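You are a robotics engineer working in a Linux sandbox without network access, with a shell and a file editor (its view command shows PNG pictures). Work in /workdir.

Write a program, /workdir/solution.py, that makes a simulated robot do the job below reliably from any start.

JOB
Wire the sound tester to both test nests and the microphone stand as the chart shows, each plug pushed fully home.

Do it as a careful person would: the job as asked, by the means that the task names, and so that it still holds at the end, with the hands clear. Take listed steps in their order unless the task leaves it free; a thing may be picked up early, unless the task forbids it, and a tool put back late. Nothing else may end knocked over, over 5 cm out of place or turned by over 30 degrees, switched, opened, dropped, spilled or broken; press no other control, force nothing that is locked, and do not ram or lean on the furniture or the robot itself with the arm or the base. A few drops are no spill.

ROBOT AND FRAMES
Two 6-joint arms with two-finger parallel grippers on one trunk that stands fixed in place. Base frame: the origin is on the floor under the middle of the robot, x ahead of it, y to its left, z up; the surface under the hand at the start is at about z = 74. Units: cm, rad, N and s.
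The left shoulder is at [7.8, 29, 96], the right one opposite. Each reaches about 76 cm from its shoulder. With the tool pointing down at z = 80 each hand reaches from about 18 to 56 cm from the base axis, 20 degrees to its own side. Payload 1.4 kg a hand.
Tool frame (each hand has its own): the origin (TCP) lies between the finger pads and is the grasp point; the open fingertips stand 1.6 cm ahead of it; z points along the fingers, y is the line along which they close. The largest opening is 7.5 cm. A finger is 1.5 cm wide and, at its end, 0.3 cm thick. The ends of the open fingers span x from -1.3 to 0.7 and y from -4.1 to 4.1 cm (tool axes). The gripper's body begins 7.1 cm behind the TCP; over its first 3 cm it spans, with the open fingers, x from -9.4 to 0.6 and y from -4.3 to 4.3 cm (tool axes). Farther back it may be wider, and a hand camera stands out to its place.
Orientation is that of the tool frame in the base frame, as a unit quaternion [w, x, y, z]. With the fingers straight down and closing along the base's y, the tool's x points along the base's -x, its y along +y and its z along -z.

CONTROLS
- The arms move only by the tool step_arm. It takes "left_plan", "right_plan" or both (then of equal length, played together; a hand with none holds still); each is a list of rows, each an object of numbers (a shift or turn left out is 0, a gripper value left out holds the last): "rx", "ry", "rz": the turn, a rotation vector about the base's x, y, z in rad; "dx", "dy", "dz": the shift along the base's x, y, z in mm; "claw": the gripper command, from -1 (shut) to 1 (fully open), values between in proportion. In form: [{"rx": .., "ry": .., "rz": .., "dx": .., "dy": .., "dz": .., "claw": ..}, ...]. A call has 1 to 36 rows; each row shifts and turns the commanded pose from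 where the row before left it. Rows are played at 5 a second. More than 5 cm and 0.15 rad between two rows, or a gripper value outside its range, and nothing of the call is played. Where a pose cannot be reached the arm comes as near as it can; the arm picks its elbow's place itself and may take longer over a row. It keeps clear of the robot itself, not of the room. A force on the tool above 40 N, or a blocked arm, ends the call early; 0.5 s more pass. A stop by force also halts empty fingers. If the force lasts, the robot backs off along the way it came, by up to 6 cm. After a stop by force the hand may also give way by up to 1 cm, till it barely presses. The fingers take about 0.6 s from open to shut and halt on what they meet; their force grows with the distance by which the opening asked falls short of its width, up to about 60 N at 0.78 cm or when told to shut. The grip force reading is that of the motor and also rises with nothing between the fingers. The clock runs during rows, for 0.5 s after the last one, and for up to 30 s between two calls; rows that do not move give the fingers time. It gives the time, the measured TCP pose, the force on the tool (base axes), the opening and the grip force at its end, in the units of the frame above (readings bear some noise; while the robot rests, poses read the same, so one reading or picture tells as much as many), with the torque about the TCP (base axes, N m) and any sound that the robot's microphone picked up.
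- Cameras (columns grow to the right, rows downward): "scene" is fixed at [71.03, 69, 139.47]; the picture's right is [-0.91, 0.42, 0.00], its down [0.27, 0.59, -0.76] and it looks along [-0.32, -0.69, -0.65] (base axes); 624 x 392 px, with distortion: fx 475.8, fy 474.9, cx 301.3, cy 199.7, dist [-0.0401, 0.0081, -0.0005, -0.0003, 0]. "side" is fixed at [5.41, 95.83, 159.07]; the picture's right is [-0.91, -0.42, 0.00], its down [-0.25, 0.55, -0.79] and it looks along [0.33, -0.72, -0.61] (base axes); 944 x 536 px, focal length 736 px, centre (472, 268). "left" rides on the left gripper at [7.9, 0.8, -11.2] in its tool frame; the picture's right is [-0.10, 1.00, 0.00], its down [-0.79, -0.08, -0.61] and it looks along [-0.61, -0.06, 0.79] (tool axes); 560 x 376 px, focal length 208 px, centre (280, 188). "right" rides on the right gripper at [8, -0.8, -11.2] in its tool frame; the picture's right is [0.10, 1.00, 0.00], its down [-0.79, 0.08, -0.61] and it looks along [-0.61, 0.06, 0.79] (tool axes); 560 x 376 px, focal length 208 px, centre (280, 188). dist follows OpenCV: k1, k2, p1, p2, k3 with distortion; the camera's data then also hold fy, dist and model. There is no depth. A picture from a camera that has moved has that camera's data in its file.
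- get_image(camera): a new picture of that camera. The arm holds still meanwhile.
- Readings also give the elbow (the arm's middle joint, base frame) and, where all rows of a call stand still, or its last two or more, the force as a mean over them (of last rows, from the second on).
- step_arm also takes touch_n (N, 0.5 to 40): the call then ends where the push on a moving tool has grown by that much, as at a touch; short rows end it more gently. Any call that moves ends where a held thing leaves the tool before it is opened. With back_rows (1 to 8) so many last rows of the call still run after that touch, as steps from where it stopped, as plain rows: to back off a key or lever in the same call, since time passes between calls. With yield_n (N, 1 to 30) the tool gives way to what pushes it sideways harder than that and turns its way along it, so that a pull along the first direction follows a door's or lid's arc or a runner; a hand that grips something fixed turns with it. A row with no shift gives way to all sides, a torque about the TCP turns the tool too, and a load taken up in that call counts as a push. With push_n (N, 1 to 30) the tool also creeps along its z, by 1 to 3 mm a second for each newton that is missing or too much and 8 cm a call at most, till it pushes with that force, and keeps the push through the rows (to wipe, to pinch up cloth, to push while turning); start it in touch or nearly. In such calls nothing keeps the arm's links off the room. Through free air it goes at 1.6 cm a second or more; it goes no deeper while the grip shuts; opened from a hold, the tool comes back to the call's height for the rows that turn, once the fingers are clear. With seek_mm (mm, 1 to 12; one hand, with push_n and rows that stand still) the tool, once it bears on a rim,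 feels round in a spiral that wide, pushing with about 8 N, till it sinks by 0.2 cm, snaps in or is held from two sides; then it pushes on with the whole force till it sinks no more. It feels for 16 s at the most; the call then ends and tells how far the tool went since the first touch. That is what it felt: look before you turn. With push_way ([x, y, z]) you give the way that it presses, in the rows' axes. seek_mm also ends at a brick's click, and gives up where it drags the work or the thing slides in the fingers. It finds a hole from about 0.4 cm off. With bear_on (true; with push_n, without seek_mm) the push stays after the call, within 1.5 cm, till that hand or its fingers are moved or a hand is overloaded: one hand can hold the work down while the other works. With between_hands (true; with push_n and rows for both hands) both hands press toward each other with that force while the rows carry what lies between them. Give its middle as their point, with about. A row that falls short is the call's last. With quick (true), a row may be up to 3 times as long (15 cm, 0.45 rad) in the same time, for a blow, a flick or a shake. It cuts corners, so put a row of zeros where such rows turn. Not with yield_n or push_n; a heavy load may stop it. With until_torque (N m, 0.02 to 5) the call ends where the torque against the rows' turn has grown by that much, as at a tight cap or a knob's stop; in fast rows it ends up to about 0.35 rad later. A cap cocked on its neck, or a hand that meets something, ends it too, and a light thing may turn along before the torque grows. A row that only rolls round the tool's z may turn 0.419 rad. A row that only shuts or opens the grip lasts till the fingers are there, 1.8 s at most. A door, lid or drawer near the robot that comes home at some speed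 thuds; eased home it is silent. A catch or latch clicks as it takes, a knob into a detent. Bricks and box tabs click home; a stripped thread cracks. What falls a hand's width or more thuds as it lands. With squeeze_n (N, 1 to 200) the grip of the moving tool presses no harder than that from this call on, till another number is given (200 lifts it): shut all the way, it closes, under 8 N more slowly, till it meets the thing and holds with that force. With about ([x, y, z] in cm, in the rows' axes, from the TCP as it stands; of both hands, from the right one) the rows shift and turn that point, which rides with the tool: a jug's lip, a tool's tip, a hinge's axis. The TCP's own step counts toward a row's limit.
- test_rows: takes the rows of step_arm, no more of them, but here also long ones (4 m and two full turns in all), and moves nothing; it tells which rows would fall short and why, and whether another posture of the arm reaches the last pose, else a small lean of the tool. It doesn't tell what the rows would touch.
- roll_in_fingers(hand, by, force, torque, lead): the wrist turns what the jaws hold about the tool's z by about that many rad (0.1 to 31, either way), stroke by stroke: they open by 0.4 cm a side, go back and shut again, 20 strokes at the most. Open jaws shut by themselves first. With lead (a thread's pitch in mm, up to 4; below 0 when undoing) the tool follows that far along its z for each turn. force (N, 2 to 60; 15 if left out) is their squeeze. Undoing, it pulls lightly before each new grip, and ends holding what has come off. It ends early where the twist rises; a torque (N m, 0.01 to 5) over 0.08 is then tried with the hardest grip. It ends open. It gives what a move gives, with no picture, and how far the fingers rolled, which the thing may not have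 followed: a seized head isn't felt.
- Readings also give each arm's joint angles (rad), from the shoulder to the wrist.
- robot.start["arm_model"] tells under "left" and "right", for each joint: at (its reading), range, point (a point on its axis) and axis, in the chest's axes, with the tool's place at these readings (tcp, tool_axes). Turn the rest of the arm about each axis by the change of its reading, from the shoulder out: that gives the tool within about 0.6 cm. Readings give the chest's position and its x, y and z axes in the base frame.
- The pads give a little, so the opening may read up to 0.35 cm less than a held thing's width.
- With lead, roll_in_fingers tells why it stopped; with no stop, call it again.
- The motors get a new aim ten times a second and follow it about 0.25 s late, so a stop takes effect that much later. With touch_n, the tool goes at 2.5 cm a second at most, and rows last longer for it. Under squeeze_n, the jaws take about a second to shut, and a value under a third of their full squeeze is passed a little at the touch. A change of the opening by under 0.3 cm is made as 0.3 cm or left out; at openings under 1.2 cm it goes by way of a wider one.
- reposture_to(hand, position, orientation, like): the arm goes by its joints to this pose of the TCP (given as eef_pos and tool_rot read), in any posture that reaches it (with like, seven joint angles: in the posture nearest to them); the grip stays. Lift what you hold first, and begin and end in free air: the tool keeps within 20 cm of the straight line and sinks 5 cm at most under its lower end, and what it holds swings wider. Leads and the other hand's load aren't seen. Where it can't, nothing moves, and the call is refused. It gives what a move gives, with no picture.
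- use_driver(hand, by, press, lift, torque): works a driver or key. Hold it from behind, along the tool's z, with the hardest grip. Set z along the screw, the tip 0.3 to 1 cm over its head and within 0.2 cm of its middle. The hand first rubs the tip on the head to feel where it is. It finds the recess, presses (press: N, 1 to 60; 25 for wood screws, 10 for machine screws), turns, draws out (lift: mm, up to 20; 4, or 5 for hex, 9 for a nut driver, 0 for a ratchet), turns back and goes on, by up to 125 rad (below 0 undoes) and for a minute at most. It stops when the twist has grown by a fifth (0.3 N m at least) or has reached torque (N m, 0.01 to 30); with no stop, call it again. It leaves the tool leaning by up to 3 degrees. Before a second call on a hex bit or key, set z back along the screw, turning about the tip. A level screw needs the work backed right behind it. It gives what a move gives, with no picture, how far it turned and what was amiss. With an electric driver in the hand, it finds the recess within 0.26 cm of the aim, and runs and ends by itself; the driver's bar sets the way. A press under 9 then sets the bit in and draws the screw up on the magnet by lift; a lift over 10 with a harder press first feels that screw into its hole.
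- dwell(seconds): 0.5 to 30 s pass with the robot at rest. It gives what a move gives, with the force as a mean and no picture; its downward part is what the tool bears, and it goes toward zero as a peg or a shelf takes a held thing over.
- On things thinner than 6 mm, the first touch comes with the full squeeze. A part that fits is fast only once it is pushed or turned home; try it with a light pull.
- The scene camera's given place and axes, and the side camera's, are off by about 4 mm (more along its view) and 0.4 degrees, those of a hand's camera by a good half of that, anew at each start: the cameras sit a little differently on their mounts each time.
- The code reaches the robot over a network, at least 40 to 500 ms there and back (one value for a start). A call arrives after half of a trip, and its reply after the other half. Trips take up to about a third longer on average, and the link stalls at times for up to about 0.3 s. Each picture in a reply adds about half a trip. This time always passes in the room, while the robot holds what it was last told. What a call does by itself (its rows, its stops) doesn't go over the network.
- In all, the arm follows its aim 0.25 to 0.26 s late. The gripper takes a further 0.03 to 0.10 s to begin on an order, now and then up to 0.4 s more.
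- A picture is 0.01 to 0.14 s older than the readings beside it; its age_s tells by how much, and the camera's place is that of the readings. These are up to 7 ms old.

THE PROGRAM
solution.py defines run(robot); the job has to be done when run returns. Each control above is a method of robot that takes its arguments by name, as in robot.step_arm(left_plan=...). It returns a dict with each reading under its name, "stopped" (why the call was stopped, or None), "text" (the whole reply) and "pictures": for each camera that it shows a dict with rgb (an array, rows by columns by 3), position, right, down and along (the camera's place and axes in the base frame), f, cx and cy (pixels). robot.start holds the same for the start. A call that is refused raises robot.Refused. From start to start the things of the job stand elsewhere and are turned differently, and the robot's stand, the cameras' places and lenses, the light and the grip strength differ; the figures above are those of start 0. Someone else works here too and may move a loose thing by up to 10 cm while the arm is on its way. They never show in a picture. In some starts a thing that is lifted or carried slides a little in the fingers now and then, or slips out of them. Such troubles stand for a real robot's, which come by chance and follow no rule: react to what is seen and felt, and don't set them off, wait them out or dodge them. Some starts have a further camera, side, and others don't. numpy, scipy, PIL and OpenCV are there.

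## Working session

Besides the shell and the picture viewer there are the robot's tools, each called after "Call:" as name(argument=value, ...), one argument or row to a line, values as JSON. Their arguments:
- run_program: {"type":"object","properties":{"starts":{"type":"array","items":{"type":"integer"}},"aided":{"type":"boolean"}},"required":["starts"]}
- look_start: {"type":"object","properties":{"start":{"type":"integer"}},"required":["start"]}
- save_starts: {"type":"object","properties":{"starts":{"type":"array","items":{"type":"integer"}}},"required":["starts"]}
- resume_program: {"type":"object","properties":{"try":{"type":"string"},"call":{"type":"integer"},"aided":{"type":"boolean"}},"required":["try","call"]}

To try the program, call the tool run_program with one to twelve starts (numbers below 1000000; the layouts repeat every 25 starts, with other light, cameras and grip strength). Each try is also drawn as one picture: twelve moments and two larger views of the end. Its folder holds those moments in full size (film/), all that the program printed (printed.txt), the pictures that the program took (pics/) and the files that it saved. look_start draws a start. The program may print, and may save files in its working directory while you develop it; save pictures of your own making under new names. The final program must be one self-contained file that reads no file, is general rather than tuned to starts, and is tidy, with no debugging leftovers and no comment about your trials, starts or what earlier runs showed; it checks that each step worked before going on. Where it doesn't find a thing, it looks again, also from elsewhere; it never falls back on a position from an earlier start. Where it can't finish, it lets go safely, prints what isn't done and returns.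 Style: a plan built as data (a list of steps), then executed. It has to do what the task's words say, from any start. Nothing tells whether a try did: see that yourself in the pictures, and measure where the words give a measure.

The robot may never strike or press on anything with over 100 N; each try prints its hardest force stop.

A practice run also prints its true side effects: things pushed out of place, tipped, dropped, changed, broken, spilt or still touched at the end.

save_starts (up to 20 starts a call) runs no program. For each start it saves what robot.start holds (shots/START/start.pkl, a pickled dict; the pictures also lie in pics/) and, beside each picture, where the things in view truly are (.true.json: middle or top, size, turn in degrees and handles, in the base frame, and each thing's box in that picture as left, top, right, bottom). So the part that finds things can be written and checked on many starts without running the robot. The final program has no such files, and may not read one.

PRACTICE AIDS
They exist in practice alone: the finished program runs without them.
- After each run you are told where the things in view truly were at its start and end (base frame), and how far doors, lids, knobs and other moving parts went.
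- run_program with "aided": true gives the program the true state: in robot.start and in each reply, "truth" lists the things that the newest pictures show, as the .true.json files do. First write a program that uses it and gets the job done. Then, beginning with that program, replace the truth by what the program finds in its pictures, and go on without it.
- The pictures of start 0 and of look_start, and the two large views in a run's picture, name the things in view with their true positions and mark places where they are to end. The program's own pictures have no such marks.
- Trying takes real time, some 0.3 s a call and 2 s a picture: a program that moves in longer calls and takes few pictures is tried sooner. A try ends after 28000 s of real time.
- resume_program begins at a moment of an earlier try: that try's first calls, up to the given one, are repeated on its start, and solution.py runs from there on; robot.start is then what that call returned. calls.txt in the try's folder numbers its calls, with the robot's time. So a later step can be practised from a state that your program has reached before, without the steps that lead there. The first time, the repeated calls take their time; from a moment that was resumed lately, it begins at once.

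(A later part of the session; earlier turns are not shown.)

```bash
cd /workdir && cat src/35_plugs.py src/40_arm.py
```

```text
# ---------------------------------------------------------------- plugs

PLUG_RADIUS = {"red": 0.6, "white": 0.6, "yellow": 0.7}
PIN_LENGTH = {"red": 1.0, "white": 1.4, "yellow": 3.0}
PIN_RADIUS = {"red": 0.27, "white": 0.18, "yellow": 0.32}
BODY_LENGTH, RELIEF_LENGTH, CABLE_LENGTH = 3.0, 1.0, 30.0


@dataclass
class Plug:
    colour: str
    nose: np.ndarray  # middle of the body's front face
    way: np.ndarray  # in which the pin points
    score: float = 0.0

    def at(self, along):
        return self.nose + np.multiply.outer(along, self.way)

    @property
    def middle(self):
        return self.at(-BODY_LENGTH / 2)

    @property
    def body(self):
        return self.at(np.linspace(0, -BODY_LENGTH, 7))

    @property
    def tip(self):
        return self.at(PIN_LENGTH[self.colour])

    def moved(self, p, R):
        return Plug(self.colour, p + R @ self.nose, R @ self.way, self.score)


def paint_map(view, colour):
    """For each pixel, how like the bench or a lead of this colour it is, from 0 to 1."""
    if colour not in view.maps:
        rgb = cv2.GaussianBlur(view.rgb, (0, 0), 0.6)
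        red, blue = np.moveaxis(tint(rgb)[..., :2], -1, 0)
        if colour == "bench":
            like = np.minimum((-red - 0.015) / 0.03, (0.09 - blue) / 0.03)
        elif colour == "red":
            like = np.minimum((red + 0.02) / 0.26, (blue + 0.36) / 0.1)
        elif colour == "yellow":
            like = np.minimum((-blue - 0.06) / 0.16, (0.24 - red) / 0.08)
        else:
            size = int(np.clip(4.0 * view.K[0, 0] / view.p[2], 21, 61)) | 1
            level = np.log(np.minimum(rgb[..., 0], 1.15 * rgb[..., 2]) + 20)
            ground = cv2.morphologyEx(level, cv2.MORPH_OPEN, np.ones((size, size)))
            top = cv2.dilate(level, np.ones((size // 4, size // 4)))
            like = np.minimum((level - ground) / np.maximum(top - ground, 0.45) * 1.6 - 0.35,
                              (0.17 - np.hypot(red, blue)) / 0.07)
        view.maps[colour] = np.float32(np.clip(like, 0, 1))
    return view.maps[colour]


def lead_map(view, colour):
    """Evidence for a lead of this colour, from -0.5 to 0.5; none where the gripper or another lead is in the way."""
    if ("lead", colour) not in view.maps:
        others = np.max([paint_map(view, other) for other in ("red", "yellow") if other != colour], 0)
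        hidden = np.maximum(1 - view.free, cv2.dilate(others, np.ones((2, 2))) * (1 - paint_map(view, colour)))
        view.maps["lead", colour] = paint_map(view, colour) * (1 - hidden) + 0.5 * hidden - 0.5
    return view.maps["lead", colour]


def plug_likeness(view, colour, noses, ways):
    """How well a plug at each of these poses matches the picture: about 1 for a plug in clear view."""
    radius, pin = PLUG_RADIUS[colour], PIN_LENGTH[colour]
    sideways = unit(np.cross(ways, noses - view.p))

    def share(alongs, offsets):
        s, t = (m.ravel()[:, None, None] for m in np.meshgrid(alongs, offsets))
        return 0.5 + sample(lead_map(view, colour), view.project(noses + s * ways + t * sideways)).mean(0)

    body = np.linspace(-2.75, -0.25, 6)
    filled = np.minimum(np.minimum(share(body, [0.25 - radius]), share(body, [radius - 0.25])), share(body, [0]))
    ends = share([-2.75, -0.25], [0.25 - radius, radius - 0.25])
    flanks = share(body, [-radius - 0.25, radius + 0.25])
    shoulders = share([0.45, -3.7], [-0.6, 0.6])
    behind = share([-3.5, -3.8], [-0.2, 0, 0.2]) + share([-4.4, -4.8], [0])
    ahead = share([0.5, 0.8], [-0.22, 0, 0.22]) + share([pin + 0.4, pin + 0.8], [0])
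    return filled * (0.3 + 0.5 * ends - 0.35 * flanks - 0.35 * shoulders + 0.125 * (behind - ahead))


def plug_outline(plug, eye):
    """Points on a plug's outline as seen from eye, their tangents, and the directions out of the plug."""
    radius, ray = PLUG_RADIUS[plug.colour], unit(plug.middle - eye)
    side = unit(np.cross(plug.way, ray))
    back = np.cross(plug.way, side) * np.sign(plug.way @ ray)
    outline = []
    for sign in (-1, 1):
        outline += [(plug.at(s) + sign * radius * side, plug.way, sign * side) for s in np.linspace(-2.7, -0.3, 9)]
        for along, out in ((0, 1), (-BODY_LENGTH, -1)):
            for share in (0.62, 0.72, 0.82):
                rim = sign * share * side + out * np.sqrt(1 - share ** 2) * back
                outline.append((plug.at(along) + radius * rim, np.cross(plug.way, rim), out * plug.way))
    return (np.array(m) for m in zip(*outline))


def fit_plug(view, plug, shifts, spin, doubt, reaches, painted=True):
    """Shift the plug along two directions and turn it about a third till its outline lies on the picture's edges."""
    colour = cv2.cvtColor(np.float32([[PAINT[plug.colour], PAINT["bench"]]]) / 255, cv2.COLOR_RGB2Lab)[0]

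    def change(x):
        R = turn(x[2] * spin)
        return plug.middle + x[:2] @ shifts - R @ plug.middle, R

    x = np.zeros(3)
    for reach in reaches:
        p, R = change(x)
        points, tangents, outward = plug_outline(plug, (view.p - p) @ R)
        pixels, normals = across(view, p + points @ R.T, tangents @ R.T)
        normals *= np.sign(((view.project(p + (points + 0.1 * outward) @ R.T) - pixels) * normals).sum(1))[:, None]
        contrast = np.tile(unit(colour[1] - colour[0]), (len(points), 1)) if painted else None
        offset, weights = find_edges(view, pixels, normals, reach, contrast, spread=0.5)
        x, _, error = fit_edges(lambda x: view.project(change(x)[0] + points @ change(x)[1].T), x, np.zeros(3),
                                np.diag(np.array(doubt) ** -2.0), pixels + offset[:, None] * normals, normals,
                                weights, 0.35 * reach + 0.3)
    return plug.moved(*change(x)), np.mean((np.abs(error) < 1.2) & (weights > 0))


def line_gap(a, b):
    """Least distance between two sets of points."""
    return np.linalg.norm(a[:, None] - b[None], axis=2).min()


def find_plugs(view, colour, on_station=False):
    """The plugs of a colour that lie flat on the bench, or else on the station's bodies; best first."""
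    radius = PLUG_RADIUS[colour]
    thickness = cv2.distanceTransform(np.uint8(paint_map(view, colour) * view.free > 0.5), cv2.DIST_L2, 5)
    rows, columns = np.nonzero((thickness > 1.5) & (thickness >= cv2.dilate(thickness, np.ones((3, 3)))))
    if len(rows) == 0:
        return []
    rays = view.rays(np.c_[columns, rows])
    distance = cast(view.p - UP * radius, rays)[0]
    seeds, width = view.p + rays * distance[:, None], thickness[rows, columns] * distance / view.K[0, 0]
    ground = ground_height(seeds)
    keep = ((width > 0.33) & (width < 2.0) & (rays[:, 2] < -0.3) & (np.abs(seeds[:, :2] - [-12, 0]) < [28, 60]).all(1)
            & (np.abs(seeds[:, 2] - radius - ground) < 0.2) & ((ground > 0) == on_station))
    if not on_station:
        ring = seeds[:, None] + 1.8 * np.array([heading(angle) for angle in np.arange(16) * np.pi / 8])
        keep &= sample(paint_map(view, "bench") + 0.5 * (1 - view.free), view.project(ring)).mean(1) > 0.3
    seeds = seeds[keep][np.unique(np.round(seeds[keep] / 0.4), axis=0, return_index=True)[1]]
    ways = np.repeat([heading(angle) for angle in np.arange(36) * np.pi / 18], 7, axis=0)
    leads = ways * np.tile(np.linspace(0.6, 2.4, 7), 36)[:, None]
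    guesses = []
    for seed in seeds:
        scores = plug_likeness(view, colour, seed + leads, ways)
        guesses.append(Plug(colour, seed + leads[scores.argmax()], ways[scores.argmax()], scores.max()))
    plugs = []
    for guess in sorted(guesses, key=lambda plug: -plug.score):
        if guess.score > 0.35 and all(line_gap(guess.body, plug.body) > 0.8 for plug in plugs):
            plug, edges = fit_plug(view, guess, np.eye(3)[:2], UP, (0.3, 0.3, 0.15), (3, 2, 2))
            plug.score = plug_likeness(view, colour, plug.nose[None], plug.way[None])[0] * min(edges + 0.1, 1)
            if plug.score > 0.35 and all(line_gap(plug.body, other.body) > 0.8 for other in plugs):
                plugs.append(plug)
    return sorted(plugs, key=lambda plug: -plug.score)


def trace_cable(view, plug, others):
    """The cost of following the cable along the bench from a plug to each of the others."""
    step, bends = 0.5, np.radians([-24, -12, -5, 0, 5, 12, 24])
    flat = np.array([1.0, 1.0, 0.0])
    spots = plug.at(-BODY_LENGTH - RELIEF_LENGTH)[None] * flat + UP * 0.25
    angles, costs = np.array([np.arctan2(-plug.way[1], -plug.way[0])]), np.zeros(1)
    best = np.full(len(others), 25.0); LL=np.zeros(len(others))
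    for length in np.arange(step, CABLE_LENGTH + 4, step):
        angles = (angles[:, None] + bends).ravel()
        ways = np.c_[np.cos(angles), np.sin(angles), 0 * angles]
        spots = np.repeat(spots, len(bends), 0) + step * ways
        rays = spots - view.p
        in_sight = cast(view.p, unit(rays))[0] > np.linalg.norm(rays, axis=1) - 0.5
        evidence = sample(lead_map(view, plug.colour), view.project(spots)) * in_sight
        costs = (costs[:, None] + 2.5 * bends ** 2).ravel() + 0.5 - evidence
        order = np.argsort(costs)
        cells = np.round(np.c_[spots[order, :2] / 0.3, angles[order] / 0.2]) @ [1, 1e3, 1e6]
        keep = order[np.sort(np.unique(cells, return_index=True)[1])[:300]]
        spots, angles, costs, ways = spots[keep], angles[keep], costs[keep], ways[keep]
        for i, other in enumerate(others):
            gap = np.linalg.norm((spots - other.at(-BODY_LENGTH - RELIEF_LENGTH)) * flat, axis=1)
            arrival = costs + 4 * gap ** 2 + 8 * (1 - ways @ other.way)
            c = arrival.min() + WL * (length - CABLE_LENGTH) ** 2
            if c<best[i]: best[i]=c; LL[i]=length
    return best,LL
WL=0.0


# ---------------------------------------------------------------- the arms

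JOINTS = [0, 1, 3, 4, 5, 6]
FINGER = np.array([(0.56, 0, 1.6), (-0.5, 0, 1.6), (0.56, 0.3, 1.6), (-0.5, 0.3, 1.6), (0.56, 2.4, -5.2), (0.6, 0, -7.1),
                   (0.6, 2.5, -7.1), (-8.2, 0, -7.1), (-8.2, 2.5, -7.1)])
FINGER_LINES = np.array([((0.55, 2.39, -5.16), (0.56, 0.735, -1.23)), ((0.56, 0.735, -1.23), (0.56, 0.25, 1.49)),
                         ((-0.85, -0.02, 1.25), (-4.12, 0.165, -2.5))])
PALM = np.array([(x, y, z) for x in (-9.4, 0.6) for y in (-4.3, 4.3) for z in (-7.1, -13.0)])


def gripper_parts(opening):
    """Corners of the two fingers and of the palm, in the tool's frame."""
    return [(FINGER + [0, opening / 2, 0]) * [1, side, 1] for side in (-1, 1)] + [PALM]


class Arm:
    """One arm's kinematics: as its motors read them, and as they truly are in the station's frame."""

    def __init__(self, name, start):
        model, chest = start["arm_model"][name], np.array(start["chest position"])
        axes = np.array(start["chest axes"])
        self.name, self.side = name, 1 if name == "left" else -1
        self.zero, self.limits = np.array(model["at"])[JOINTS], np.array(model["range"])[JOINTS]
        self.pivots = chest + np.array(model["point"])[JOINTS] @ axes
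        self.axes = unit(np.array(model["axis"])[JOINTS] @ axes)
        self.tool = chest + model["tcp"] @ axes, Rotation.from_matrix((model["tool_axes"] @ axes).T).as_matrix()
        self.take_reading(start)
        camera, (p, R, _) = View(start["pictures"][name]), self.as_read(self.q)
        self.mount = self.given_mount = R.T @ (camera.p - p), R.T @ camera.R
        self.mount_quality = 0.3
        self.errors = np.zeros(10)  # of the six joints, then the base's place and heading in the station's frame
        self.doubt = np.diag([0.04] * 6 + [1.0, 1.0, 0.7, 0.01]) ** 2
        self.seen_at = self.q
        self.command = p, R
        self.sag = np.zeros(6)  # what the joints need on top of their aim to carry the arm

    def take_reading(self, reply):
        w, *xyz = reply[self.name + "_tool_rot"]
        self.q = self.solve(np.array(reply[self.name + "_eef_pos"]), Rotation.from_quat([*xyz, w]).as_matrix(),
                            np.array(reply[self.name + "_joint angles"])[JOINTS], self.as_read)[0]
        self.opening = reply[self.name + "_opening"]

    def as_read(self, q):
        """The tool's place, axes and Jacobian in the base frame."""
        R, shift, pivots, axes = np.eye(3), np.zeros(3), [], []
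        for pivot, axis, angle in zip(self.pivots, self.axes, q - self.zero):
            pivots.append(R @ pivot + shift)
            axes.append(R @ axis)
            R = R @ turn(axis * angle)
            shift = pivots[-1] - R @ pivot
        p = R @ self.tool[0] + shift
        return p, R @ self.tool[1], np.c_[np.cross(axes, p - pivots), axes].T

    def truly(self, q):
        """The tool's place, axes and Jacobian in the station's frame."""
        p, R, J = self.as_read(q + self.errors[:6])
        base = turn(UP * self.errors[9])
        return base @ p + self.errors[6:9], base @ R, np.r_[base @ J[:3], base @ J[3:]]

    @property
    def pose(self):
        return self.truly(self.q)[:2]

    def solve(self, p, R, q, model=None):
        """Joint angles for a pose, and by how much they miss it."""
        scale = np.repeat([1.0, 20.0], 3)
        for _ in range(30):
            now_p, now_R, J = (model or self.truly)(q)
            miss = np.r_[p - now_p, turn_between(now_R, R)] * scale
            if np.linalg.norm(miss) < 0.003:
                break
            J = J * scale[:, None]
            step = np.linalg.solve(J.T @ J + 0.3 * np.eye(6), J.T @ miss)
            q = np.clip(q + step * min(1, 0.4 / np.abs(step).max()), *self.limits.T)
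        return q, np.linalg.norm(miss)

    def fit_mount(self, picture):
        """Find how the camera sits on the hand from the outline of the empty fingers; the best fit is kept."""
        view, shares = View(picture), np.linspace(0.15, 0.85, 10)[:, None, None]
        start, run = FINGER_LINES[:, 0] + [0, self.opening / 2, 0], FINGER_LINES[:, 1] - FINGER_LINES[:, 0]
        points, tangents = (np.concatenate([m * [1, side, 1] for side in (1, -1)]).reshape(-1, 3)
                            for m in (start + shares * run, unit(run) + 0 * shares))

        def mount(x):
            return self.given_mount[0] + x[:3], turn(x[3:]) @ self.given_mount[1]

        x = np.zeros(6)
        for reach in (12, 8, 5, 3, 2):
            view.p, view.R = mount(x)
            pixels, normals = across(view, points, tangents)
            offset, weights = find_edges(view, pixels, normals, reach)
            x, _, error = fit_edges(lambda x: view.project(points, *mount(x)), x, np.zeros(6),
                                    np.diag(np.repeat([0.25, 0.003], 3) ** -2.0), pixels + offset[:, None] * normals,
                                    normals, weights, 0.35 * reach + 0.3)
        quality = np.mean((np.abs(error) < 0.5) * weights)
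        if quality > self.mount_quality:
            self.mount, self.mount_quality = mount(x), quality

    def place_camera(self, view):
        p, R, _ = self.truly(self.q)
        view.p, view.R = p + R @ self.mount[0], R @ self.mount[1]

    def own_view(self, picture):
        """The hand's picture, placed in the station's frame, with the gripper masked out."""
        view = View(picture)
        R = view.R @ self.given_mount[1].T
        self.q = self.solve(view.p - R @ self.given_mount[0], R, self.q, self.as_read)[0]
        for part in gripper_parts(self.opening):
            hull = cv2.convexHull(view.project(part, *self.mount).astype(np.int32))
            cv2.fillConvexPoly(view.free, hull, 0)
        view.free = cv2.erode(view.free, np.ones((5, 5)))
        self.place_camera(view)
        return view

    def locate(self, view, loaded=False):
        """Place the view by the station in it, and learn the arm's errors from that unless the arm is bent by a load."""
        drift = 0.002 ** 2 + 0.012 ** 2 * np.linalg.norm(self.q - self.seen_at) + 0.015 ** 2 * loaded
        doubt = self.doubt + np.diag([drift] * 6 + [0] * 4)
        p, _, J = self.truly(self.q)
        H = np.c_[J, np.eye(6)[:, :3], np.r_[np.cross(UP, p - self.errors[6:9]), UP]]
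        before = H @ doubt @ H.T
        fits = []
        for reaches, by_colour in (((3, 2, 2), False), ((8, 5, 3, 2, 2), False), ((8, 5, 3, 2, 2), True)):
            self.place_camera(view)
            fits.append(register(view, p, before, reaches, by_colour) + (view.p, view.R))
            if len(fits) > 1 and max(fit[0] for fit in fits) > 0.7:
                break
        quality, change, after, view.p, view.R = max(fits, key=lambda fit: fit[0])
        self.last_change = change
        if quality < 0.58:
            self.place_camera(view)
        elif not loaded:
            gain = doubt @ H.T @ np.linalg.inv(before)
            self.errors = self.errors + gain @ change
            self.doubt, self.seen_at = doubt - gain @ (before - after) @ gain.T, self.q
        return quality

    def pose_in(self, view):
        """The tool's pose as the view's place gives it."""
        R = view.R @ self.mount[1].T
        return view.p - R @ self.mount[0], R
```

```bash
cd /workdir && cat src/50_motion.py exp/dbg.py exp/e7.py; cat dev.py v.py mk.sh
```

```text
# ---------------------------------------------------------------- motion

STIFFNESS = np.array([80.0, 80, 80, 10, 10, 10]) * 100  # N cm per rad
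PLAY = np.array([8.0, 15, 14, 15, 11, 11]) / 1000  # rad by which friction keeps a joint behind its command


class Stopped(Exception):
    """A move ended before its last row."""


def claw(opening):
    return float(np.clip(opening / 3.75 - 1, -1, 1))


def glide(start, end, speed):
    """Poses from start to end, one for each row, easing in and out."""
    shift, spin = end[0] - start[0], turn_between(start[1], end[1])
    count = int(np.ceil(1.3 * max(np.linalg.norm(shift) / speed, np.linalg.norm(spin) / min(0.05 * speed, 0.13), 0.1)))
    shares = [t - 0.3 * np.sin(2 * np.pi * t) / (2 * np.pi) for t in np.arange(1, count + 1) / count]
    return [(start[0] + s * shift, turn(s * spin) @ start[1]) for s in shares]


class Rig:
    """Moves the arms in the station's frame, making up for their softness and friction."""

    def __init__(self, robot):
        self.robot = robot
        self.arms = [Arm(name, robot.start) for name in HANDS]
        self.reply = robot.start

    def take(self, reply):
        self.reply = reply
        for arm in self.arms:
            arm.take_reading(reply)

    def play(self, arm, angles, opening=None, rest=2):
        """Command these joint angles, one set a row, then rest for some rows."""
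        rows = []
        for q in angles:
            p, R, _ = arm.as_read(q)
            shift, spin = p - arm.command[0], turn_between(arm.command[1], R)
            count = int(max(np.linalg.norm(shift) / 4.9, np.linalg.norm(spin) / 0.148)) + 1
            rows += [dict(zip(("dx", "dy", "dz", "rx", "ry", "rz"), (np.r_[10 * shift, spin] / count).tolist()))] * count
            arm.command = p, R
        rows += [{"dx": 0.0}] * rest
        if opening is not None:
            rows[0] = dict(rows[0], claw=claw(opening))
        for first in range(0, len(rows), 36):
            self.take(self.robot.step_arm(**{arm.name + "_plan": rows[first:first + 36]}))
            if self.reply["stopped"]:
                arm.command = arm.as_read(arm.q)[:2]
                raise Stopped(self.reply["stopped"])

    def lead(self, arm, poses):
        """Commands that take the arm through the poses, the last aim, and which way each joint ends up going."""
        q, anchor, way, angles = arm.q, arm.q, np.zeros(6), []
        for p, R in poses:
            q = arm.solve(p, R, q)[0]
            moved = np.abs(q - anchor) > 0.002
            way, anchor = np.where(moved, np.sign(q - anchor), way), np.where(moved, q, anchor)
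            angles.append(q + arm.sag + way * PLAY)
        return angles, q, way

    def move(self, arm, *waypoints, speed=3.5, opening=None, within=None, free=True):
        """Go through the waypoints; with within, correct the last till it is met to so many cm."""
        for _ in range(5):
            stops = (arm.pose,) + waypoints
            poses = [pose for start, end in zip(stops, stops[1:]) for pose in glide(start, end, speed)]
            angles, aim, way = self.lead(arm, poses)
            self.play(arm, angles, opening)
            if free:
                arm.sag = np.clip(arm.sag + 0.7 * (aim - arm.q) * np.abs(way), -0.08, 0.08)
            miss = np.linalg.norm(arm.pose[0] - waypoints[-1][0])
            if within is None or miss < within:
                break
            waypoints, opening = waypoints[-1:], None
        return miss

    def press(self, arm, poses, forces, point=np.zeros(3), way=-UP, rest=2):
        """Go through the poses, one a row, pushing this way at a point of the tool with these forces."""
        angles = self.lead(arm, poses)[0]
        _, R, J = arm.truly(arm.q)
        give = J.T @ np.r_[way, np.cross(R @ point, way)] / STIFFNESS
        self.play(arm, [q + force * give for q, force in zip(angles, forces)], rest=rest)

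    def picture(self, camera):
        return self.robot.get_image(camera=camera)["pictures"][camera]

    def look(self, arm, loaded=False):
        view = arm.own_view(self.picture(arm.name))
        view.quality = arm.locate(view, loaded)
        return view


import pickle, time
np.set_printoptions(precision=2,suppress=True,linewidth=200)
LOG=open('out.txt','w')
def log(*a): print(*a,file=LOG,flush=True)
class Spy:
    "records every call"
    def __init__(s,robot): s.r=robot; s.start=robot.start; s.Refused=robot.Refused; s.calls=[]; s.truth=things(robot.start)
    def __getattr__(s,k):
        def f(**kw):
            r=getattr(s.r,k)(**kw); s.calls.append((k,kw,r))
            if r.get('stopped'): log('STOP',r['stopped'])
            if k=='get_image': s.truth=things(r)
            return r
        return f
def things(r):
    t=r.get('truth',[]); return t['things'] if isinstance(t,dict) else t
def true_origin(start):
    sp=[x for x in things(start) if 'speaker' in x['name']][0]['centre']
    return np.array([sp[0]-10.8,sp[1]-22 if sp[1]>5 else sp[1]+22,74.])
PIN={'red':1.0,'white':1.4,'yellow':3.0}; RAD={'red':.6,'white':.6,'yellow':.7}
def run(robot):
    robot=Spy(robot); o=true_origin(robot.start); rig=Rig(robot); keep=[]
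    try: body(robot,o,rig,keep)
    finally: pickle.dump(keep,open('keep.pkl','wb'))
def body(robot,o,rig,keep):
    def plugs(cam=None):
        if cam: robot.get_image(camera=cam)
        return [dict(x,c=np.array(x['centre'])-o) for x in robot.truth if 'plug' in x['name']]
    def look(a,tag,loaded=False):
        v=rig.look(a,loaded); keep.append((tag,a.name,robot.calls[-1][2]['pictures'][a.name],a.opening,v.p,v.R,a.pose,robot.truth,a.mount)); return v
    park=lambda a:(np.array([-o[0]+24,-o[1]+a.side*36,24.]),tool_axes(a.side*.3,0))
    for a in rig.arms:
        a.fit_mount(robot.start['pictures'][a.name]); a.errors[6:9]=-o; a.locate(a.own_view(robot.start['pictures'][a.name]))
    for a in rig.arms: rig.move(a,park(a))
    for a in rig.arms:
        y=a.side*14-3
        rig.move(a,(np.array([-8,y,14.]),tool_axes(0,1.0))); m=a.mount[0]; q=a.mount_quality; a.fit_mount(rig.picture(a.name)); log('mount',m-a.given_mount[0],q,a.mount[0]-m,a.mount_quality); look(a,'cal')
        rig.move(a,(np.array([-16,y,16.]),tool_axes(0,0))); look(a,'cal')
        rig.move(a,park(a),opening=2.6)
    P=[x for x in [dict(x,c=np.array(x['centre'])-o) for x in things(robot.start) if 'plug' in x['name']] if x['c'][0]<-16.5]
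    for colour in ('yellow','red','white'):
      try:
        C=[x for x in plugs('scene') if colour in x['name'] and x['c'][0]<-16.5 and abs(x['yaw']+90)<45]
        if not C: continue
        x=max(C,key=lambda x:abs(x['c'][1])-.5*abs(x['yaw']+90)/5); a=rig.arms[0 if x['c'][1]+o[1]>0 else 1]
        sock=min((n for n in SOCKETS if SOCKETS[n][2]==colour and (SOCKETS[n][1]+o[1])*a.side>-5),key=lambda n:abs(SOCKETS[n][1]-x['c'][1]))
        log('=====',colour,a.name,sock,x['c'],x['yaw']+90)
        yaw=np.radians(x['yaw']+90); u=-heading(yaw); R=tool_axes(yaw,np.radians(-32))
        nose=x['c']+u*((PIN[colour]+4)/2-PIN[colour]); g=nose-2.0*u; g[2]=1.62
        if a.solve(g,R,a.q)[1]>.1: log('unreachable'); continue
        rig.move(a,(g+UP*14,R),(g+UP*5,R)); look(a,'above')
        rig.move(a,(g+UP*.8,R),within=.15); look(a,'low')
        rig.press(a,[(g+UP*.3,R),(g-UP*.1,R),(g-UP*.3,R)],[0,1,3]); log('  contact',a.pose[0]-g,rig.reply[a.name+'_force'])
        rig.press(a,[a.pose],[1]); rig.play(a,[],0,rest=5); log('  shut',a.pose[0]-g,a.opening); look(a,'shut')
        p,Rg=a.pose; tip=Rg.T@(nose+u*PIN[colour]-p); tip[1]=0; axis=Rg.T@u
        rig.move(a,(g+UP*8,R),speed=1.5); look(a,'lifted')
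        S=socket_place(sock); az=np.arctan2(*(S+o-a.pivots[0])[1::-1]); Ri=tool_axes(az,np.radians(58)); f=heading(az); side=heading(az+np.pi/2); B=np.array([f,side,UP])
        at=lambda d,Ri=Ri:(S+d-Ri@tip,Ri)
        rig.move(a,at(-7*f+5*UP),at(UP*1.5),speed=2); look(a,'hover')
        def truetip():
            t=min(plugs(),key=lambda t:np.linalg.norm(t['c']-S-UP*3)); return B@(t['c']-S-UP*(PIN[colour]+4)/2),t['tilt'],t['yaw']
        def est(v=None):
            p,R=a.pose_in(v) if v else a.pose; return p+R@tip-S
        def show(tag,v): log('  ',tag,'q %.2f'%v.quality,'seen',B@est(v),'true',*truetip(),'read',B@est(),'F',B@rig.reply[a.name+'_force'],'rot',B@np.degrees(turn_between(Ri,a.pose_in(v)[1])))
        for attempt in range(3):
            rig.move(a,at(.4*f+UP*.4),within=.15)
            for k in range(4):
                v=look(a,'aim'); show('aim',v); e=est()@side
                if abs(e)<.07: break
                p,R0,J=a.truly(a.q); arm_=R0@tip
                d=np.linalg.solve(J,np.c_[np.r_[-e*side,0,0,0],np.r_[-np.cross(UP,arm_),UP]]); psi=-d[0,0]/d[0,1]
                R1=turn(UP*psi)@R0; rig.move(a,(p+arm_-e*side-R1@tip,R1))
            e=est(); R1=a.pose[1]; lat=(e@side)*side
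            path=[(.4,.15),(.4,-.1),(.3,-.15),(.15,-.15),(0,-.15),(-.15,-.15),(-.3,-.15),(-.45,-.15),(-.6,-.15)]
            rig.press(a,[at(lat+x*f+z*UP,R1) for x,z in path],[0,1,2]+[2.5]*6,tip); show('swept',look(a,'swept',True))
            e=est(); rig.press(a,[at(e-UP*.15+.1*f,R1)]*2,[4,6],tip); v=look(a,'entered',True); show('entered',v)
            if truetip()[0][2]<-.25: break
            rig.move(a,at(e*[1,1,0]+UP*.6,R1),speed=.5,free=False)
        else: raise Stopped('no entry')
        way=unit(-UP+.35*f); xy=est(v)*[1,1,0]; xy=est()*[1,1,0]
        for F in (10,15,20,25,30):
            z=est(v)[2]; wig=[turn(.025*(np.cos(t)*side+np.sin(t)*f))@R1 for t in np.arange(8)*np.pi/2]+[R1]
            rig.press(a,[at(xy+UP*(z-.3),R1)]*2,[F-2,F],tip,way); v=look(a,'push',True); show('push %d'%F,v)
            if truetip()[0][2]<-PIN[colour]+.06: break
            if F>=15:
                rig.press(a,[at(xy+UP*(z-.3),Rw) for Rw in wig],[F]*9,tip,way); v=look(a,'wiggle',True); show(' wiggle',v)
                if truetip()[0][2]<-PIN[colour]+.06: break
        log('  sound',[l for l in rig.reply['text'].split('\n') if not l.startswith(('left_','right_','chest','time'))])
        z=est(v)[2]; rig.press(a,[at(xy+UP*z,R1)]*3,[F*.6,F*.3,0],tip,way); show('relaxed',look(a,'relaxed',True))
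      except Stopped as e: log('  stopped',e)
      rig.play(a,[],2.2,rest=3); show('open',look(a,'open',True))
      p=a.pose[0]; rig.move(a,(p-5*f+2*UP,Ri),speed=1.5); look(a,'back')
      rig.move(a,(p-14*f+10*UP,tool_axes(az,.5)),park(a),opening=2.6)
      t0=rig.reply['time']; r=robot.reposture_to(hand=a.name,position=a.as_read(a.q)[0].tolist(),orientation=rig.reply[a.name+'_tool_rot']); log('  reposture',a.as_read(a.q)[0],a.command[0],r[a.name+'_eef_pos'],r['time']-t0,r['text'][:100] if colour=='white' else '')
      a.command=a.as_read(a.q)[:2]; rig.take(r)
      log('  end',*[(t['c'],t['yaw']+90,t['tilt']) for t in plugs('scene') if colour in t['name']])
import glob, pickle, json, numpy as np
np.set_printoptions(precision=2,suppress=True,linewidth=220)
for _f in sorted(glob.glob('/workdir/src/*.py')): exec(compile(open(_f).read(),_f,'exec'))
from mont import mont
from cam import load, truth
def origin(i):
    t=[x for x in truth(i) if 'speaker' in x['name']][0]['centre']
    return np.array([t[0]-10.8,t[1]-22 if t[1]>5 else t[1]+22,74.])
def draw(view,s=2,extra=None):
    im=cv2.resize(view.rgb[...,::-1].astype(np.uint8),None,fx=s,fy=s,interpolation=cv2.INTER_CUBIC)
    im[cv2.resize(view.free,None,fx=s,fy=s)<.5]//=2
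    e=visible_edges(view)
    for P,col in (((e[0] if e else None),(255,0,255)),(extra,(0,255,0))):
        if P is not None:
            for u in view.project(P): cv2.circle(im,tuple(np.round(((u+.5)*s-.5)*8).astype(int).tolist()),7,col,-1,cv2.LINE_AA,3)
    return im
"view pictures of a run: v.py run cols scale [crop x0,y0,x1,y1] names/last-N"
import sys,glob,os
from mont import *
run=sorted(glob.glob('runs/*'))[-1] if sys.argv[1]=='-' else sorted(glob.glob('runs/%s*'%sys.argv[1]))[-1]
a=sys.argv[4:]; crop=None
if a and ',' in a[0]: crop=tuple(map(int,a[0].split(','))); a=a[1:]
fs=[f for f in sorted(glob.glob(run+'/pics/*.png'),key=lambda f:int(os.path.basename(f).split('_')[0])) if not os.path.basename(f).startswith('000')]
if a and a[0] in('left','right','scene','side'): fs=[f for f in fs if a[0] in os.path.basename(f)]; a=a[1:]
if a and a[0].startswith('-'): fs=fs[int(a[0]):]
elif a: fs=[f for f in fs if str(int(os.path.basename(f).split('_')[0])) in a]
mont(fs,int(sys.argv[2]),float(sys.argv[3]),crop=crop)
#!/bin/bash
# mk.sh [experiment]  -> solution.py
cd /workdir
if [ -n "$1" ]; then cat src/*.py exp/dbg.py exp/$1.py > solution.py; else cat src/*.py > solution.py; fi
python3 -m py_compile solution.py && wc -l solution.py
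```

```bash
cd /workdir && cat a9.py a11.py a12.py cam.py mont.py; cat runs/010_start1/out.txt | cut -c1-220; ls runs/010_start1 start0 start0/pics shots/0 shots/0/pics
```

```text
from dev import *
import sys,time
from multiprocessing import Pool
def trueplugs(T,o):
    out=[]
    for x in T:
        if 'plug' in x['name']:
            c=x['name'].split()[0]; u=heading(np.radians(x['yaw']))*-1*-1; u=-heading(np.radians(x['yaw']+90))
            if u[0]>0: u=-u
            out.append(Plug(c,np.array(x['centre'])-o+u*((PIN_LENGTH[c]+4)/2-PIN_LENGTH[c]),u))
    return out
def one(st):
    S=load(st); o=origin(st); t0=time.time()
    v=View(S['pictures']['scene']); b=find_station(v); t1=time.time()
    V={'scene':v}; msg='%2d q%.2f %s'%(st,v.quality,None if b is None else b+np.r_[o,0])
    if b is None: b=np.r_[-o,0]
    for h in HANDS:
        a=Arm(h,S); a.errors[6:]=b; a.fit_mount(S['pictures'][h]); V[h]=a.own_view(S['pictures'][h]); V[h].quality=a.locate(V[h]); msg+=' %s %.2f'%(h[0],V[h].quality)
    return msg+' t %.1f'%(t1-t0),V,trueplugs(truth(st),o)
if __name__=='__main__':
    R=Pool(2).map(one,range(28))
    for r in R: print(r[0])
    pickle.dump([r[1:] for r in R],open('tmp/V.pkl','wb'))
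from dev import *
from a9 import trueplugs
import time
R=pickle.load(open('tmp/V.pkl','rb')); ims=[]; st_={}
def crop(v,p,txt,col):
    u=v.project(p.middle); M=np.float32([[4,0,60-4*u[0]],[0,4,60-4*u[1]]]); im=cv2.warpAffine(v.rgb[...,::-1].astype(np.uint8),M,(120,120),flags=cv2.INTER_CUBIC)
    for q,c in ((p.nose,(255,0,255)),(p.at(-3),(255,255,0))): cv2.circle(im,tuple((v.project(q)*4+M[:,2]).astype(int).tolist()),2,c,-1)
    cv2.putText(im,txt,(1,10),0,.38,col,1); return im
t0=time.time()
for st,(V,T) in enumerate(R):
    for k,v in V.items():
        v.maps={}
        for c in PIN_LENGTH:
            F=find_plugs(v,c); TT=[t for t in T if t.colour==c]
            for f in F:
                t=min(TT,key=lambda t:np.linalg.norm(t.middle-f.middle)); d=np.linalg.norm(t.middle-f.middle); ang=np.degrees(np.arccos(np.clip(t.way@f.way,-1,1)))
                ok=d<1 and ang<25; t.found=getattr(t,'found',[])+[k]*int(ok)
                st_.setdefault((k=='scene',c,ok),[]).append((f.score,0,d,ang))
                if not ok and f.score>.38 and k!='scene': ims.append(crop(v,f,'%d%s F%.2f'%(st,k[0],f.score),(0,0,255)))
                if ok and f.score<.5 and k!='scene': ims.append(crop(v,f,'%d%s ok%.2f'%(st,k[0],f.score),(0,255,0)))
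            for t in TT:
                if k!='scene' and k not in getattr(t,'found',[]) and v.sees(t.at(np.array([1.5,0,-3,-4.5]))).all() and unit(t.nose-v.p)[2]<-.6: ims.append(crop(v,t,'%d%s miss'%(st,k[0]),(0,255,255)))
print(time.time()-t0)
for k in sorted(st_): a=np.array(st_[k]); print(k,len(a),'score',np.percentile(a[:,0],[0,5,50,95,100]),'edges',np.percentile(a[:,1],[5,50,95]),'d',np.percentile(a[:,2],[50,95]),'ang',np.percentile(a[:,3],[50,95]))
print(len(ims)); mont(ims[:78],13,1)
from dev import *
import time
R=pickle.load(open('tmp/V.pkl','rb')); t0=time.time()
for st,(V,T) in enumerate(R[:25]):
    line='%2d'%st
    for k in ('left','right','scene'):
        v=V[k]; v.maps={}; F=find_plugs(v,'white'); W=[t for t in T if t.colour=='white']
        P=[min(F,key=lambda f:np.linalg.norm(f.middle-t.middle)) for t in W] if F else []
        if not P or max(np.linalg.norm(p.middle-t.middle)+3*(1-p.way@t.way) for p,t in zip(P,W))>1: line+=' | -'; continue
        j=min(range(1,4),key=lambda j:abs(np.linalg.norm(W[0].nose-W[j].nose)-5.1)+abs((W[0].nose-W[j].nose)@W[0].way)+10*(1-W[0].way@W[j].way)); P=[P[0],P[j]]+[P[i] for i in range(1,4) if i!=j]
        r=[trace_cable(v,p,P) for p in P]; C=np.array([x[0] for x in r]); C=np.minimum(C,C.T)
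        line+=' | %.1f %.1f L %.1f %.1f vs %.1f %.1f'%(C[0,1],C[2,3],r[0][1][1],r[2][1][3],C[0,2]+C[1,3],C[0,3]+C[1,2])
    print(line)
print(time.time()-t0)
import numpy as np, cv2, pickle, json
class Cam:
    def __init__(s,d):
        s.p=np.array(d['position'],float); R=np.array([d['right'],d['down'],d['along']],float).T
        u,_,vt=np.linalg.svd(R); s.R=u@vt
        s.K=np.array([[d['f'],0,d['cx']],[0,d.get('fy',d['f']),d['cy']],[0,0,1.]])
        s.dist=np.array(d.get('dist',np.zeros(5)),float); s.rgb=d.get('rgb')
    def proj(s,X):
        X=np.asarray(X,float); sh=X.shape[:-1]
        c=(X.reshape(-1,3)-s.p)@s.R
        x,y=c[:,0]/c[:,2],c[:,1]/c[:,2]; r=x*x+y*y; k=s.dist
        g=1+k[0]*r+k[1]*r*r+k[4]*r**3
        xd=x*g+2*k[2]*x*y+k[3]*(r+2*x*x); yd=y*g+k[2]*(r+2*y*y)+2*k[3]*x*y
        return np.stack([xd*s.K[0,0]+s.K[0,2],yd*s.K[1,1]+s.K[1,2]],-1).reshape(sh+(2,))
    def ray(s,uv):
        n=cv2.undistortPoints(np.asarray(uv,float).reshape(-1,1,2),s.K,s.dist).reshape(-1,2)
        d=np.c_[n,np.ones(len(n))]@s.R.T
        return d/np.linalg.norm(d,axis=1)[:,None]
    def at_z(s,uv,z):
        d=s.ray(uv); return s.p+d*((z-s.p[2])/d[:,2])[:,None]
def ortho(c,z,x0,x1,y0,y1,res):
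    "top view: up is +x, left is +y"
    xs=np.arange(x1,x0,-res); ys=np.arange(y1,y0,-res)
    X=np.stack(np.broadcast_arrays(xs[:,None],ys[None,:],z),-1)
    uv=c.proj(X).astype(np.float32)
    return cv2.remap(c.rgb,uv[...,0],uv[...,1],cv2.INTER_CUBIC)
def load(i): return pickle.load(open(f'shots/{i}/start.pkl','rb'))
def truth(i):
    allt={}
    for c in ['scene','side','left','right']:
        for x in json.load(open(f'shots/{i}/pics/000_{c}.true.json'))['things']:
            allt[(x['name'],tuple(x['centre']))]=x
    return list(allt.values())
import sys, cv2, numpy as np
def mont(files, cols, scale=1.0, out='tmp/m.png', crop=None, label=True):
    ims=[]
    for f in files:
        im=cv2.imread(f) if isinstance(f,str) else f
        if crop: im=im[crop[1]:crop[3],crop[0]:crop[2]]
        im=cv2.resize(im,None,fx=scale,fy=scale,interpolation=cv2.INTER_CUBIC if scale>1 else cv2.INTER_AREA)
        if label and isinstance(f,str): cv2.putText(im,f[-28:],(3,14),0,0.45,(255,0,255),1)
        ims.append(im)
    h=max(i.shape[0] for i in ims); w=max(i.shape[1] for i in ims)
    rows=(len(ims)+cols-1)//cols
    M=np.zeros((rows*h,cols*w,3),np.uint8)
    for k,i in enumerate(ims):
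        M[k//cols*h:k//cols*h+i.shape[0],k%cols*w:k%cols*w+i.shape[1]]=i
    cv2.imwrite(out,M)
if __name__=='__main__':
    mont(sys.argv[3:],int(sys.argv[1]),float(sys.argv[2]))
mount [ 0.4   0.06 -0.16] 0.8598311 [ 0.01 -0.    0.02] 1.0
mount [ 0.18  0.28 -0.27] 0.8903483 [ 0.01 -0.    0.02] 1.0
===== yellow right stand MIC [-18.7 -31.5   0.7] 27.0
  contact [ 0.57  0.02 -0.07] [-3.5, 1.3, 7.1]
  shut [ 0.59  0.09 -0.01] 1.32
   aim q 0.83 seen [ 0.51 -0.01  0.55] true [ 0.51 -0.    0.6 ] 1 -93.0 read [ 0.51 -0.01  0.55] F [-0.08 -0.12  1.8 ] rot [-0.06 -0.21  0.05]
   swept q 0.67 seen [-0.36  0.01 -0.1 ] true [-0.31  0.04  0.  ] 0 -93.0 read [-0.36  0.12 -0.11] F [ 3.33 -0.37 -1.  ] rot [-0.05 -0.81  0.01]
   entered q 0.74 seen [-0.16  0.02 -0.24] true [-0.1  -0.02 -0.2 ] 1 -93.0 read [-0.27  0.16 -0.4 ] F [-1.53 -0.5   5.9 ] rot [-0.1  -0.13 -0.05]
   aim q 0.80 seen [0.4  0.02 0.49] true [ 0.41 -0.02  0.6 ] 1 -93.0 read [0.4  0.02 0.49] F [-2.59  0.72  0.6 ] rot [-0.04 -0.31  0.09]
   swept q 0.70 seen [-0.23  0.02 -0.19] true [-0.22  0.06 -0.1 ] 0 -93.0 read [-0.23  0.15 -0.15] F [ 4.55  0.18 -0.5 ] rot [-0.08 -0.8  -0.03]
   entered q 0.74 seen [-0.08  0.01 -0.67] true [ 0.1   0.02 -0.6 ] 1 -93.0 read [-0.18  0.18 -0.8 ] F [ 0.63 -0.59  2.7 ] rot [-0.2   0.19 -0.21]
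   push 10 q 0.78 seen [-0.05 -0.   -1.28] true [ 0.   0.  -1.2] 1 -93.0 read [-0.15  0.23 -1.44] F [ 2.61 -0.31  5.5 ] rot [-0.21 -0.54 -0.15]
   push 15 q 0.73 seen [-0.06 -0.01 -1.92] true [ 0.   0.  -1.8] 1 -93.0 read [-0.26  0.19 -2.18] F [ 1.23 -0.57  9.2 ] rot [-0.27 -0.43 -0.21]
    wiggle q 0.73 seen [-0.1  -0.01 -1.99] true [ 0.1   0.02 -1.9 ] 1 -93.0 read [-0.21  0.02 -2.2 ] F [-2.3  -0.25  6.5 ] rot [-0.68  0.02 -0.55]
   push 20 q 0.50 seen [-0.44  0.11 -3.29] true [ 0.   0.  -2.8] 1 -93.0 read [-0.44  0.11 -3.29] F [ 2.1   0.21 10.6 ] rot [-0.35  0.79 -0.14]
    wiggle q 0.69 seen [-0.1  -0.03 -3.03] true [ 0.  0. -3.] 1 -93.0 read [-0.45  0.02 -3.38] F [0.69 0.64 7.3 ] rot [-0.56  0.59  0.22]
  sound ["right joints allow a turn about the tool's z of: [2.094, -2.094]", 'heard: snap']
   relaxed q 0.59 seen [ 0.08 -0.04 -3.04] true [ 0.  0. -3.] 0 -93.0 read [-0.08  0.21 -3.02] F [ 3.02 -0.33 -2.7 ] rot [-0.43 -0.07 -0.02]
   open q 0.64 seen [-0.14  0.19 -3.02] true [ 0.  0. -3.] 0 -93.0 read [-0.1   0.34 -2.99] F [ 1.75  0.44 -0.6 ] rot [-0.16 -0.16  0.27]
  reposture [ 24.07 -36.07  97.92] [ 24.03 -36.43  98.21] [24.12, -36.02, 97.91] 1.1000000000000085 
  end (array([  0. , -34.2,   4.7]), -3.0, 0) (array([-15.9, -37.5,   0.8]), 173.0, 82)
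===== red right nest 2 POWER [-20.8 -16.1   0.6] 11.0
  contact [ 0.06 -0.05  0.18] [0.8, -0.3, 9.2]
  shut [ 0.07 -0.02  0.24] 1.09
   aim q 0.79 seen [ 0.53 -0.06  0.5 ] true [ 0.49 -0.08  0.4 ] 1 -86.0 read [ 0.53 -0.06  0.5 ] F [-0.11 -0.08  0.9 ] rot [ 0.02 -0.15 -0.16]
   swept q 0.69 seen [-0.28  0.   -0.  ] true [-0.41 -0.04  0.  ] 6 -90.0 read [-0.37  0.06 -0.03] F [ 6.85  0.44 -5.9 ] rot [-0.11 -1.35 -0.33]
   entered q 0.72 seen [-0.19  0.01 -0.18] true [-0.2   0.03 -0.2 ] 5 -90.0 read [-0.32  0.11 -0.35] F [-0.01 -0.71  3.5 ] rot [-0.14 -0.06 -0.38]
   aim q 0.79 seen [0.46 0.12 0.41] true [0.43 0.14 0.4 ] 5 -90.0 read [0.46 0.12 0.41] F [-1.52  1.25 -0.7 ] rot [-0.05  0.24  0.32]
   aim q 0.79 seen [ 0.46 -0.04  0.41] true [ 0.4  -0.06  0.4 ] 5 -90.0 read [ 0.46 -0.04  0.41] F [-0.7   0.72  0.8 ] rot [-0.17  0.25 -0.39]
   swept q 0.71 seen [-0.17  0.01 -0.1 ] true [-0.2   0.03 -0.1 ] 5 -91.0 read [-0.26  0.07 -0.09] F [ 7.91  0.07 -2.  ] rot [-0.21 -0.62 -0.5 ]
   entered q 0.70 seen [-0.15  0.01 -0.29] true [-0.2   0.03 -0.3 ] 4 -91.0 read [-0.3   0.21 -0.44] F [-1.9  -1.12  7.1 ] rot [-0.49  0.13 -0.71]
   push 10 q 0.69 seen [-0.11  0.   -0.4 ] true [-0.2   0.03 -0.4 ] 5 -91.0 read [-0.33  0.23 -0.61] F [-4.11  0.24 11.6 ] rot [-0.62 -0.73 -0.97]
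   push 15 q 0.55 seen [-0.4   0.21 -0.78] true [-0.2   0.03 -0.5 ] 5 -91.0 read [-0.4   0.21 -0.78] F [-8.01 -0.06 14.1 ] rot [-0.25  0.62 -0.28]
    wiggle q 0.71 seen [-0.09  0.   -0.56] true [-0.2   0.03 -0.6 ] 5 -91.0 read [-0.39  0.05 -0.83] F [-4.76  0.65 11.1 ] rot [-1.12 -0.2  -1.13]
   push 20 q 0.50 seen [-0.5   0.11 -1.27] true [-0.2   0.03 -0.8 ] 5 -91.0 read [-0.5   0.11 -1.27] F [-6.62 -0.28 17.5 ] rot [-0.54  0.85 -0.48]
    wiggle q 0.48 seen [-0.46  0.12 -1.29] true [-0.1   0.02 -0.9 ] 4 -91.0 read [-0.46  0.12 -1.29] F [-4.34  0.07 13.5 ] rot [-0.22  1.   -0.41]
   push 25 q 0.31 seen [-0.72  0.31 -1.92] true [-0.2   0.03 -0.9 ] 5 -91.0 read [-0.72  0.31 -1.92] F [-9.97  0.35 26.3 ] rot [-0.27  0.75 -0.17]
    wiggle q 0.51 seen [-0.48  0.09 -1.53] true [-0.1   0.02 -0.9 ] 3 -91.0 read [-0.48  0.09 -1.53] F [-12.45   0.03  24.  ] rot [-0.43  0.72 -0.54]
   push 30 q 0.32 seen [-0.72  0.14 -2.04] true [-0.1   0.02 -0.9 ] 3 -91.0 read [-0.72  0.14 -2.04] F [-14.97  -1.19  34.3 ] rot [-0.33  1.05 -0.42]
    wiggle q 0.52 seen [-0.61  0.09 -1.99] true [-0.1   0.02 -1.  ] 2 -91.0 read [-0.61  0.09 -1.99] F [-14.18   0.61  28.5 ] rot [-0.17  1.04 -0.4 ]
  sound ["right joints allow a turn about the tool's z of: [2.094, -2.269]"]
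   relaxed q 0.73 seen [ 0.11  0.01 -0.98] true [-0.1   0.02 -1.  ] 3 -91.0 read [ 0.04  0.18 -1.02] F [-11.63  -0.6   15.  ] rot [-0.77 -1.74 -1.16]
   open q 0.71 seen [-0.27  0.01 -1.67] true [-0.1   0.02 -1.  ] 3 -91.0 read [-0.26  0.19 -1.73] F [-3.13 -0.62  4.9 ] rot [-0.76 -1.1  -0.58]
  reposture [ 23.91 -35.89  98.1 ] [ 23.84 -36.27  98.42] [23.91, -35.88, 98.09] 1.0999999999999943 
  end (array([-12.7,  26.1,   0.6]), 19.0, 90) (array([-11. ,  21.2,   0.6]), 19.0, 90) (array([-20.6, -11.1,   0.6]), -1.0, 90) (array([ -0.1, -19.4,   5.7]), -1.0, 3)
===== white left tester AUDIO 1 [-18.7   9.1   0.6] -5.0
  contact [0.08 0.01 0.36] [-3.0, 2.5, 7.4]
  shut [0.08 0.09 0.47] 1.09
   aim q 0.69 seen [ 0.41 -0.04  0.44] true [0.  0.  0.6] 2 -120.0 read [ 0.41 -0.04  0.44] F [-3.76  0.66  2.  ] rot [-0.3   0.05 -0.12]
   swept q 0.75 seen [ 0.29 -0.06 -0.23] true [-0.14  0.02 -0.1 ] 0 -120.0 read [ 0.18  0.01 -0.19] F [ 5.99  1.04 -0.5 ] rot [-0.31 -1.14 -0.14]
   entered q 0.74 seen [ 0.45 -0.02 -0.91] true [ 0.08  0.06 -0.7 ] 2 -120.0 read [ 0.25  0.08 -0.99] F [-0.21  0.83  3.7 ] rot [-0.29  0.67 -0.11]
   push 10 q 0.77 seen [ 0.46 -0.02 -1.17] true [ 0.08  0.06 -1.  ] 1 -120.0 read [ 0.23  0.12 -1.3 ] F [-6.3   0.09 12.8 ] rot [-0.22 -0.03 -0.08]
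   push 15 q 0.70 seen [ 0.46 -0.02 -1.6 ] true [ 0.   0.  -1.4] 1 -120.0 read [ 0.14  0.08 -1.8 ] F [-6.6  0.  16.1] rot [-0.21 -0.27 -0.08]
  sound ["left joints allow a turn about the tool's z of: [2.094, -2.094]", 'heard: snap']
   relaxed q 0.72 seen [ 0.46 -0.03 -1.61] true [ 0.   0.  -1.4] 1 -120.0 read [ 0.45  0.16 -1.48] F [-5.82  0.8   2.1 ] rot [-0.19 -0.27 -0.09]
   open q 0.72 seen [ 0.47 -0.02 -1.61] true [ 0.   0.  -1.4] 1 -120.0 read [ 0.41  0.15 -1.52] F [ 0.05  0.28 -0.5 ] rot [-0.21 -0.27 -0.1 ]
  reposture [23.94 35.62 98.53] [24.11 36.04 98.71] [23.97, 35.58, 98.5] 1.1000000000000227 time: 274.6
left_eef_pos: [23.97, 35.58, 98.5]
left_tool_rot: [-0.027, -0.147, 0.989, -0.024]
left_f
  end (array([0. , 4.5, 6.1]), -30.0, 1) (array([-19.3,   3.5,   0.6]), -7.0, 89) (array([-23.8,  -0.9,   0.6]), 31.0, 90) (array([-21.5,  -5.2,   0.6]), 34.0, 90)
runs/010_start1:
calls.txt
film
film.png
keep.pkl
out.txt
pics
printed.txt
solution.py

shots/0:
pics
start.pkl

shots/0/pics:
000_left.json
000_left.png
000_left.true.json
000_right.json
000_right.png
000_right.true.json
000_scene.json
000_scene.png
000_scene.true.json
000_side.json
000_side.png
000_side.true.json

start0:
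pics

start0/pics:
000_left.json
000_left.png
000_right.json
000_right.png
000_scene.json
000_scene.png
000_side.json
000_side.png
```

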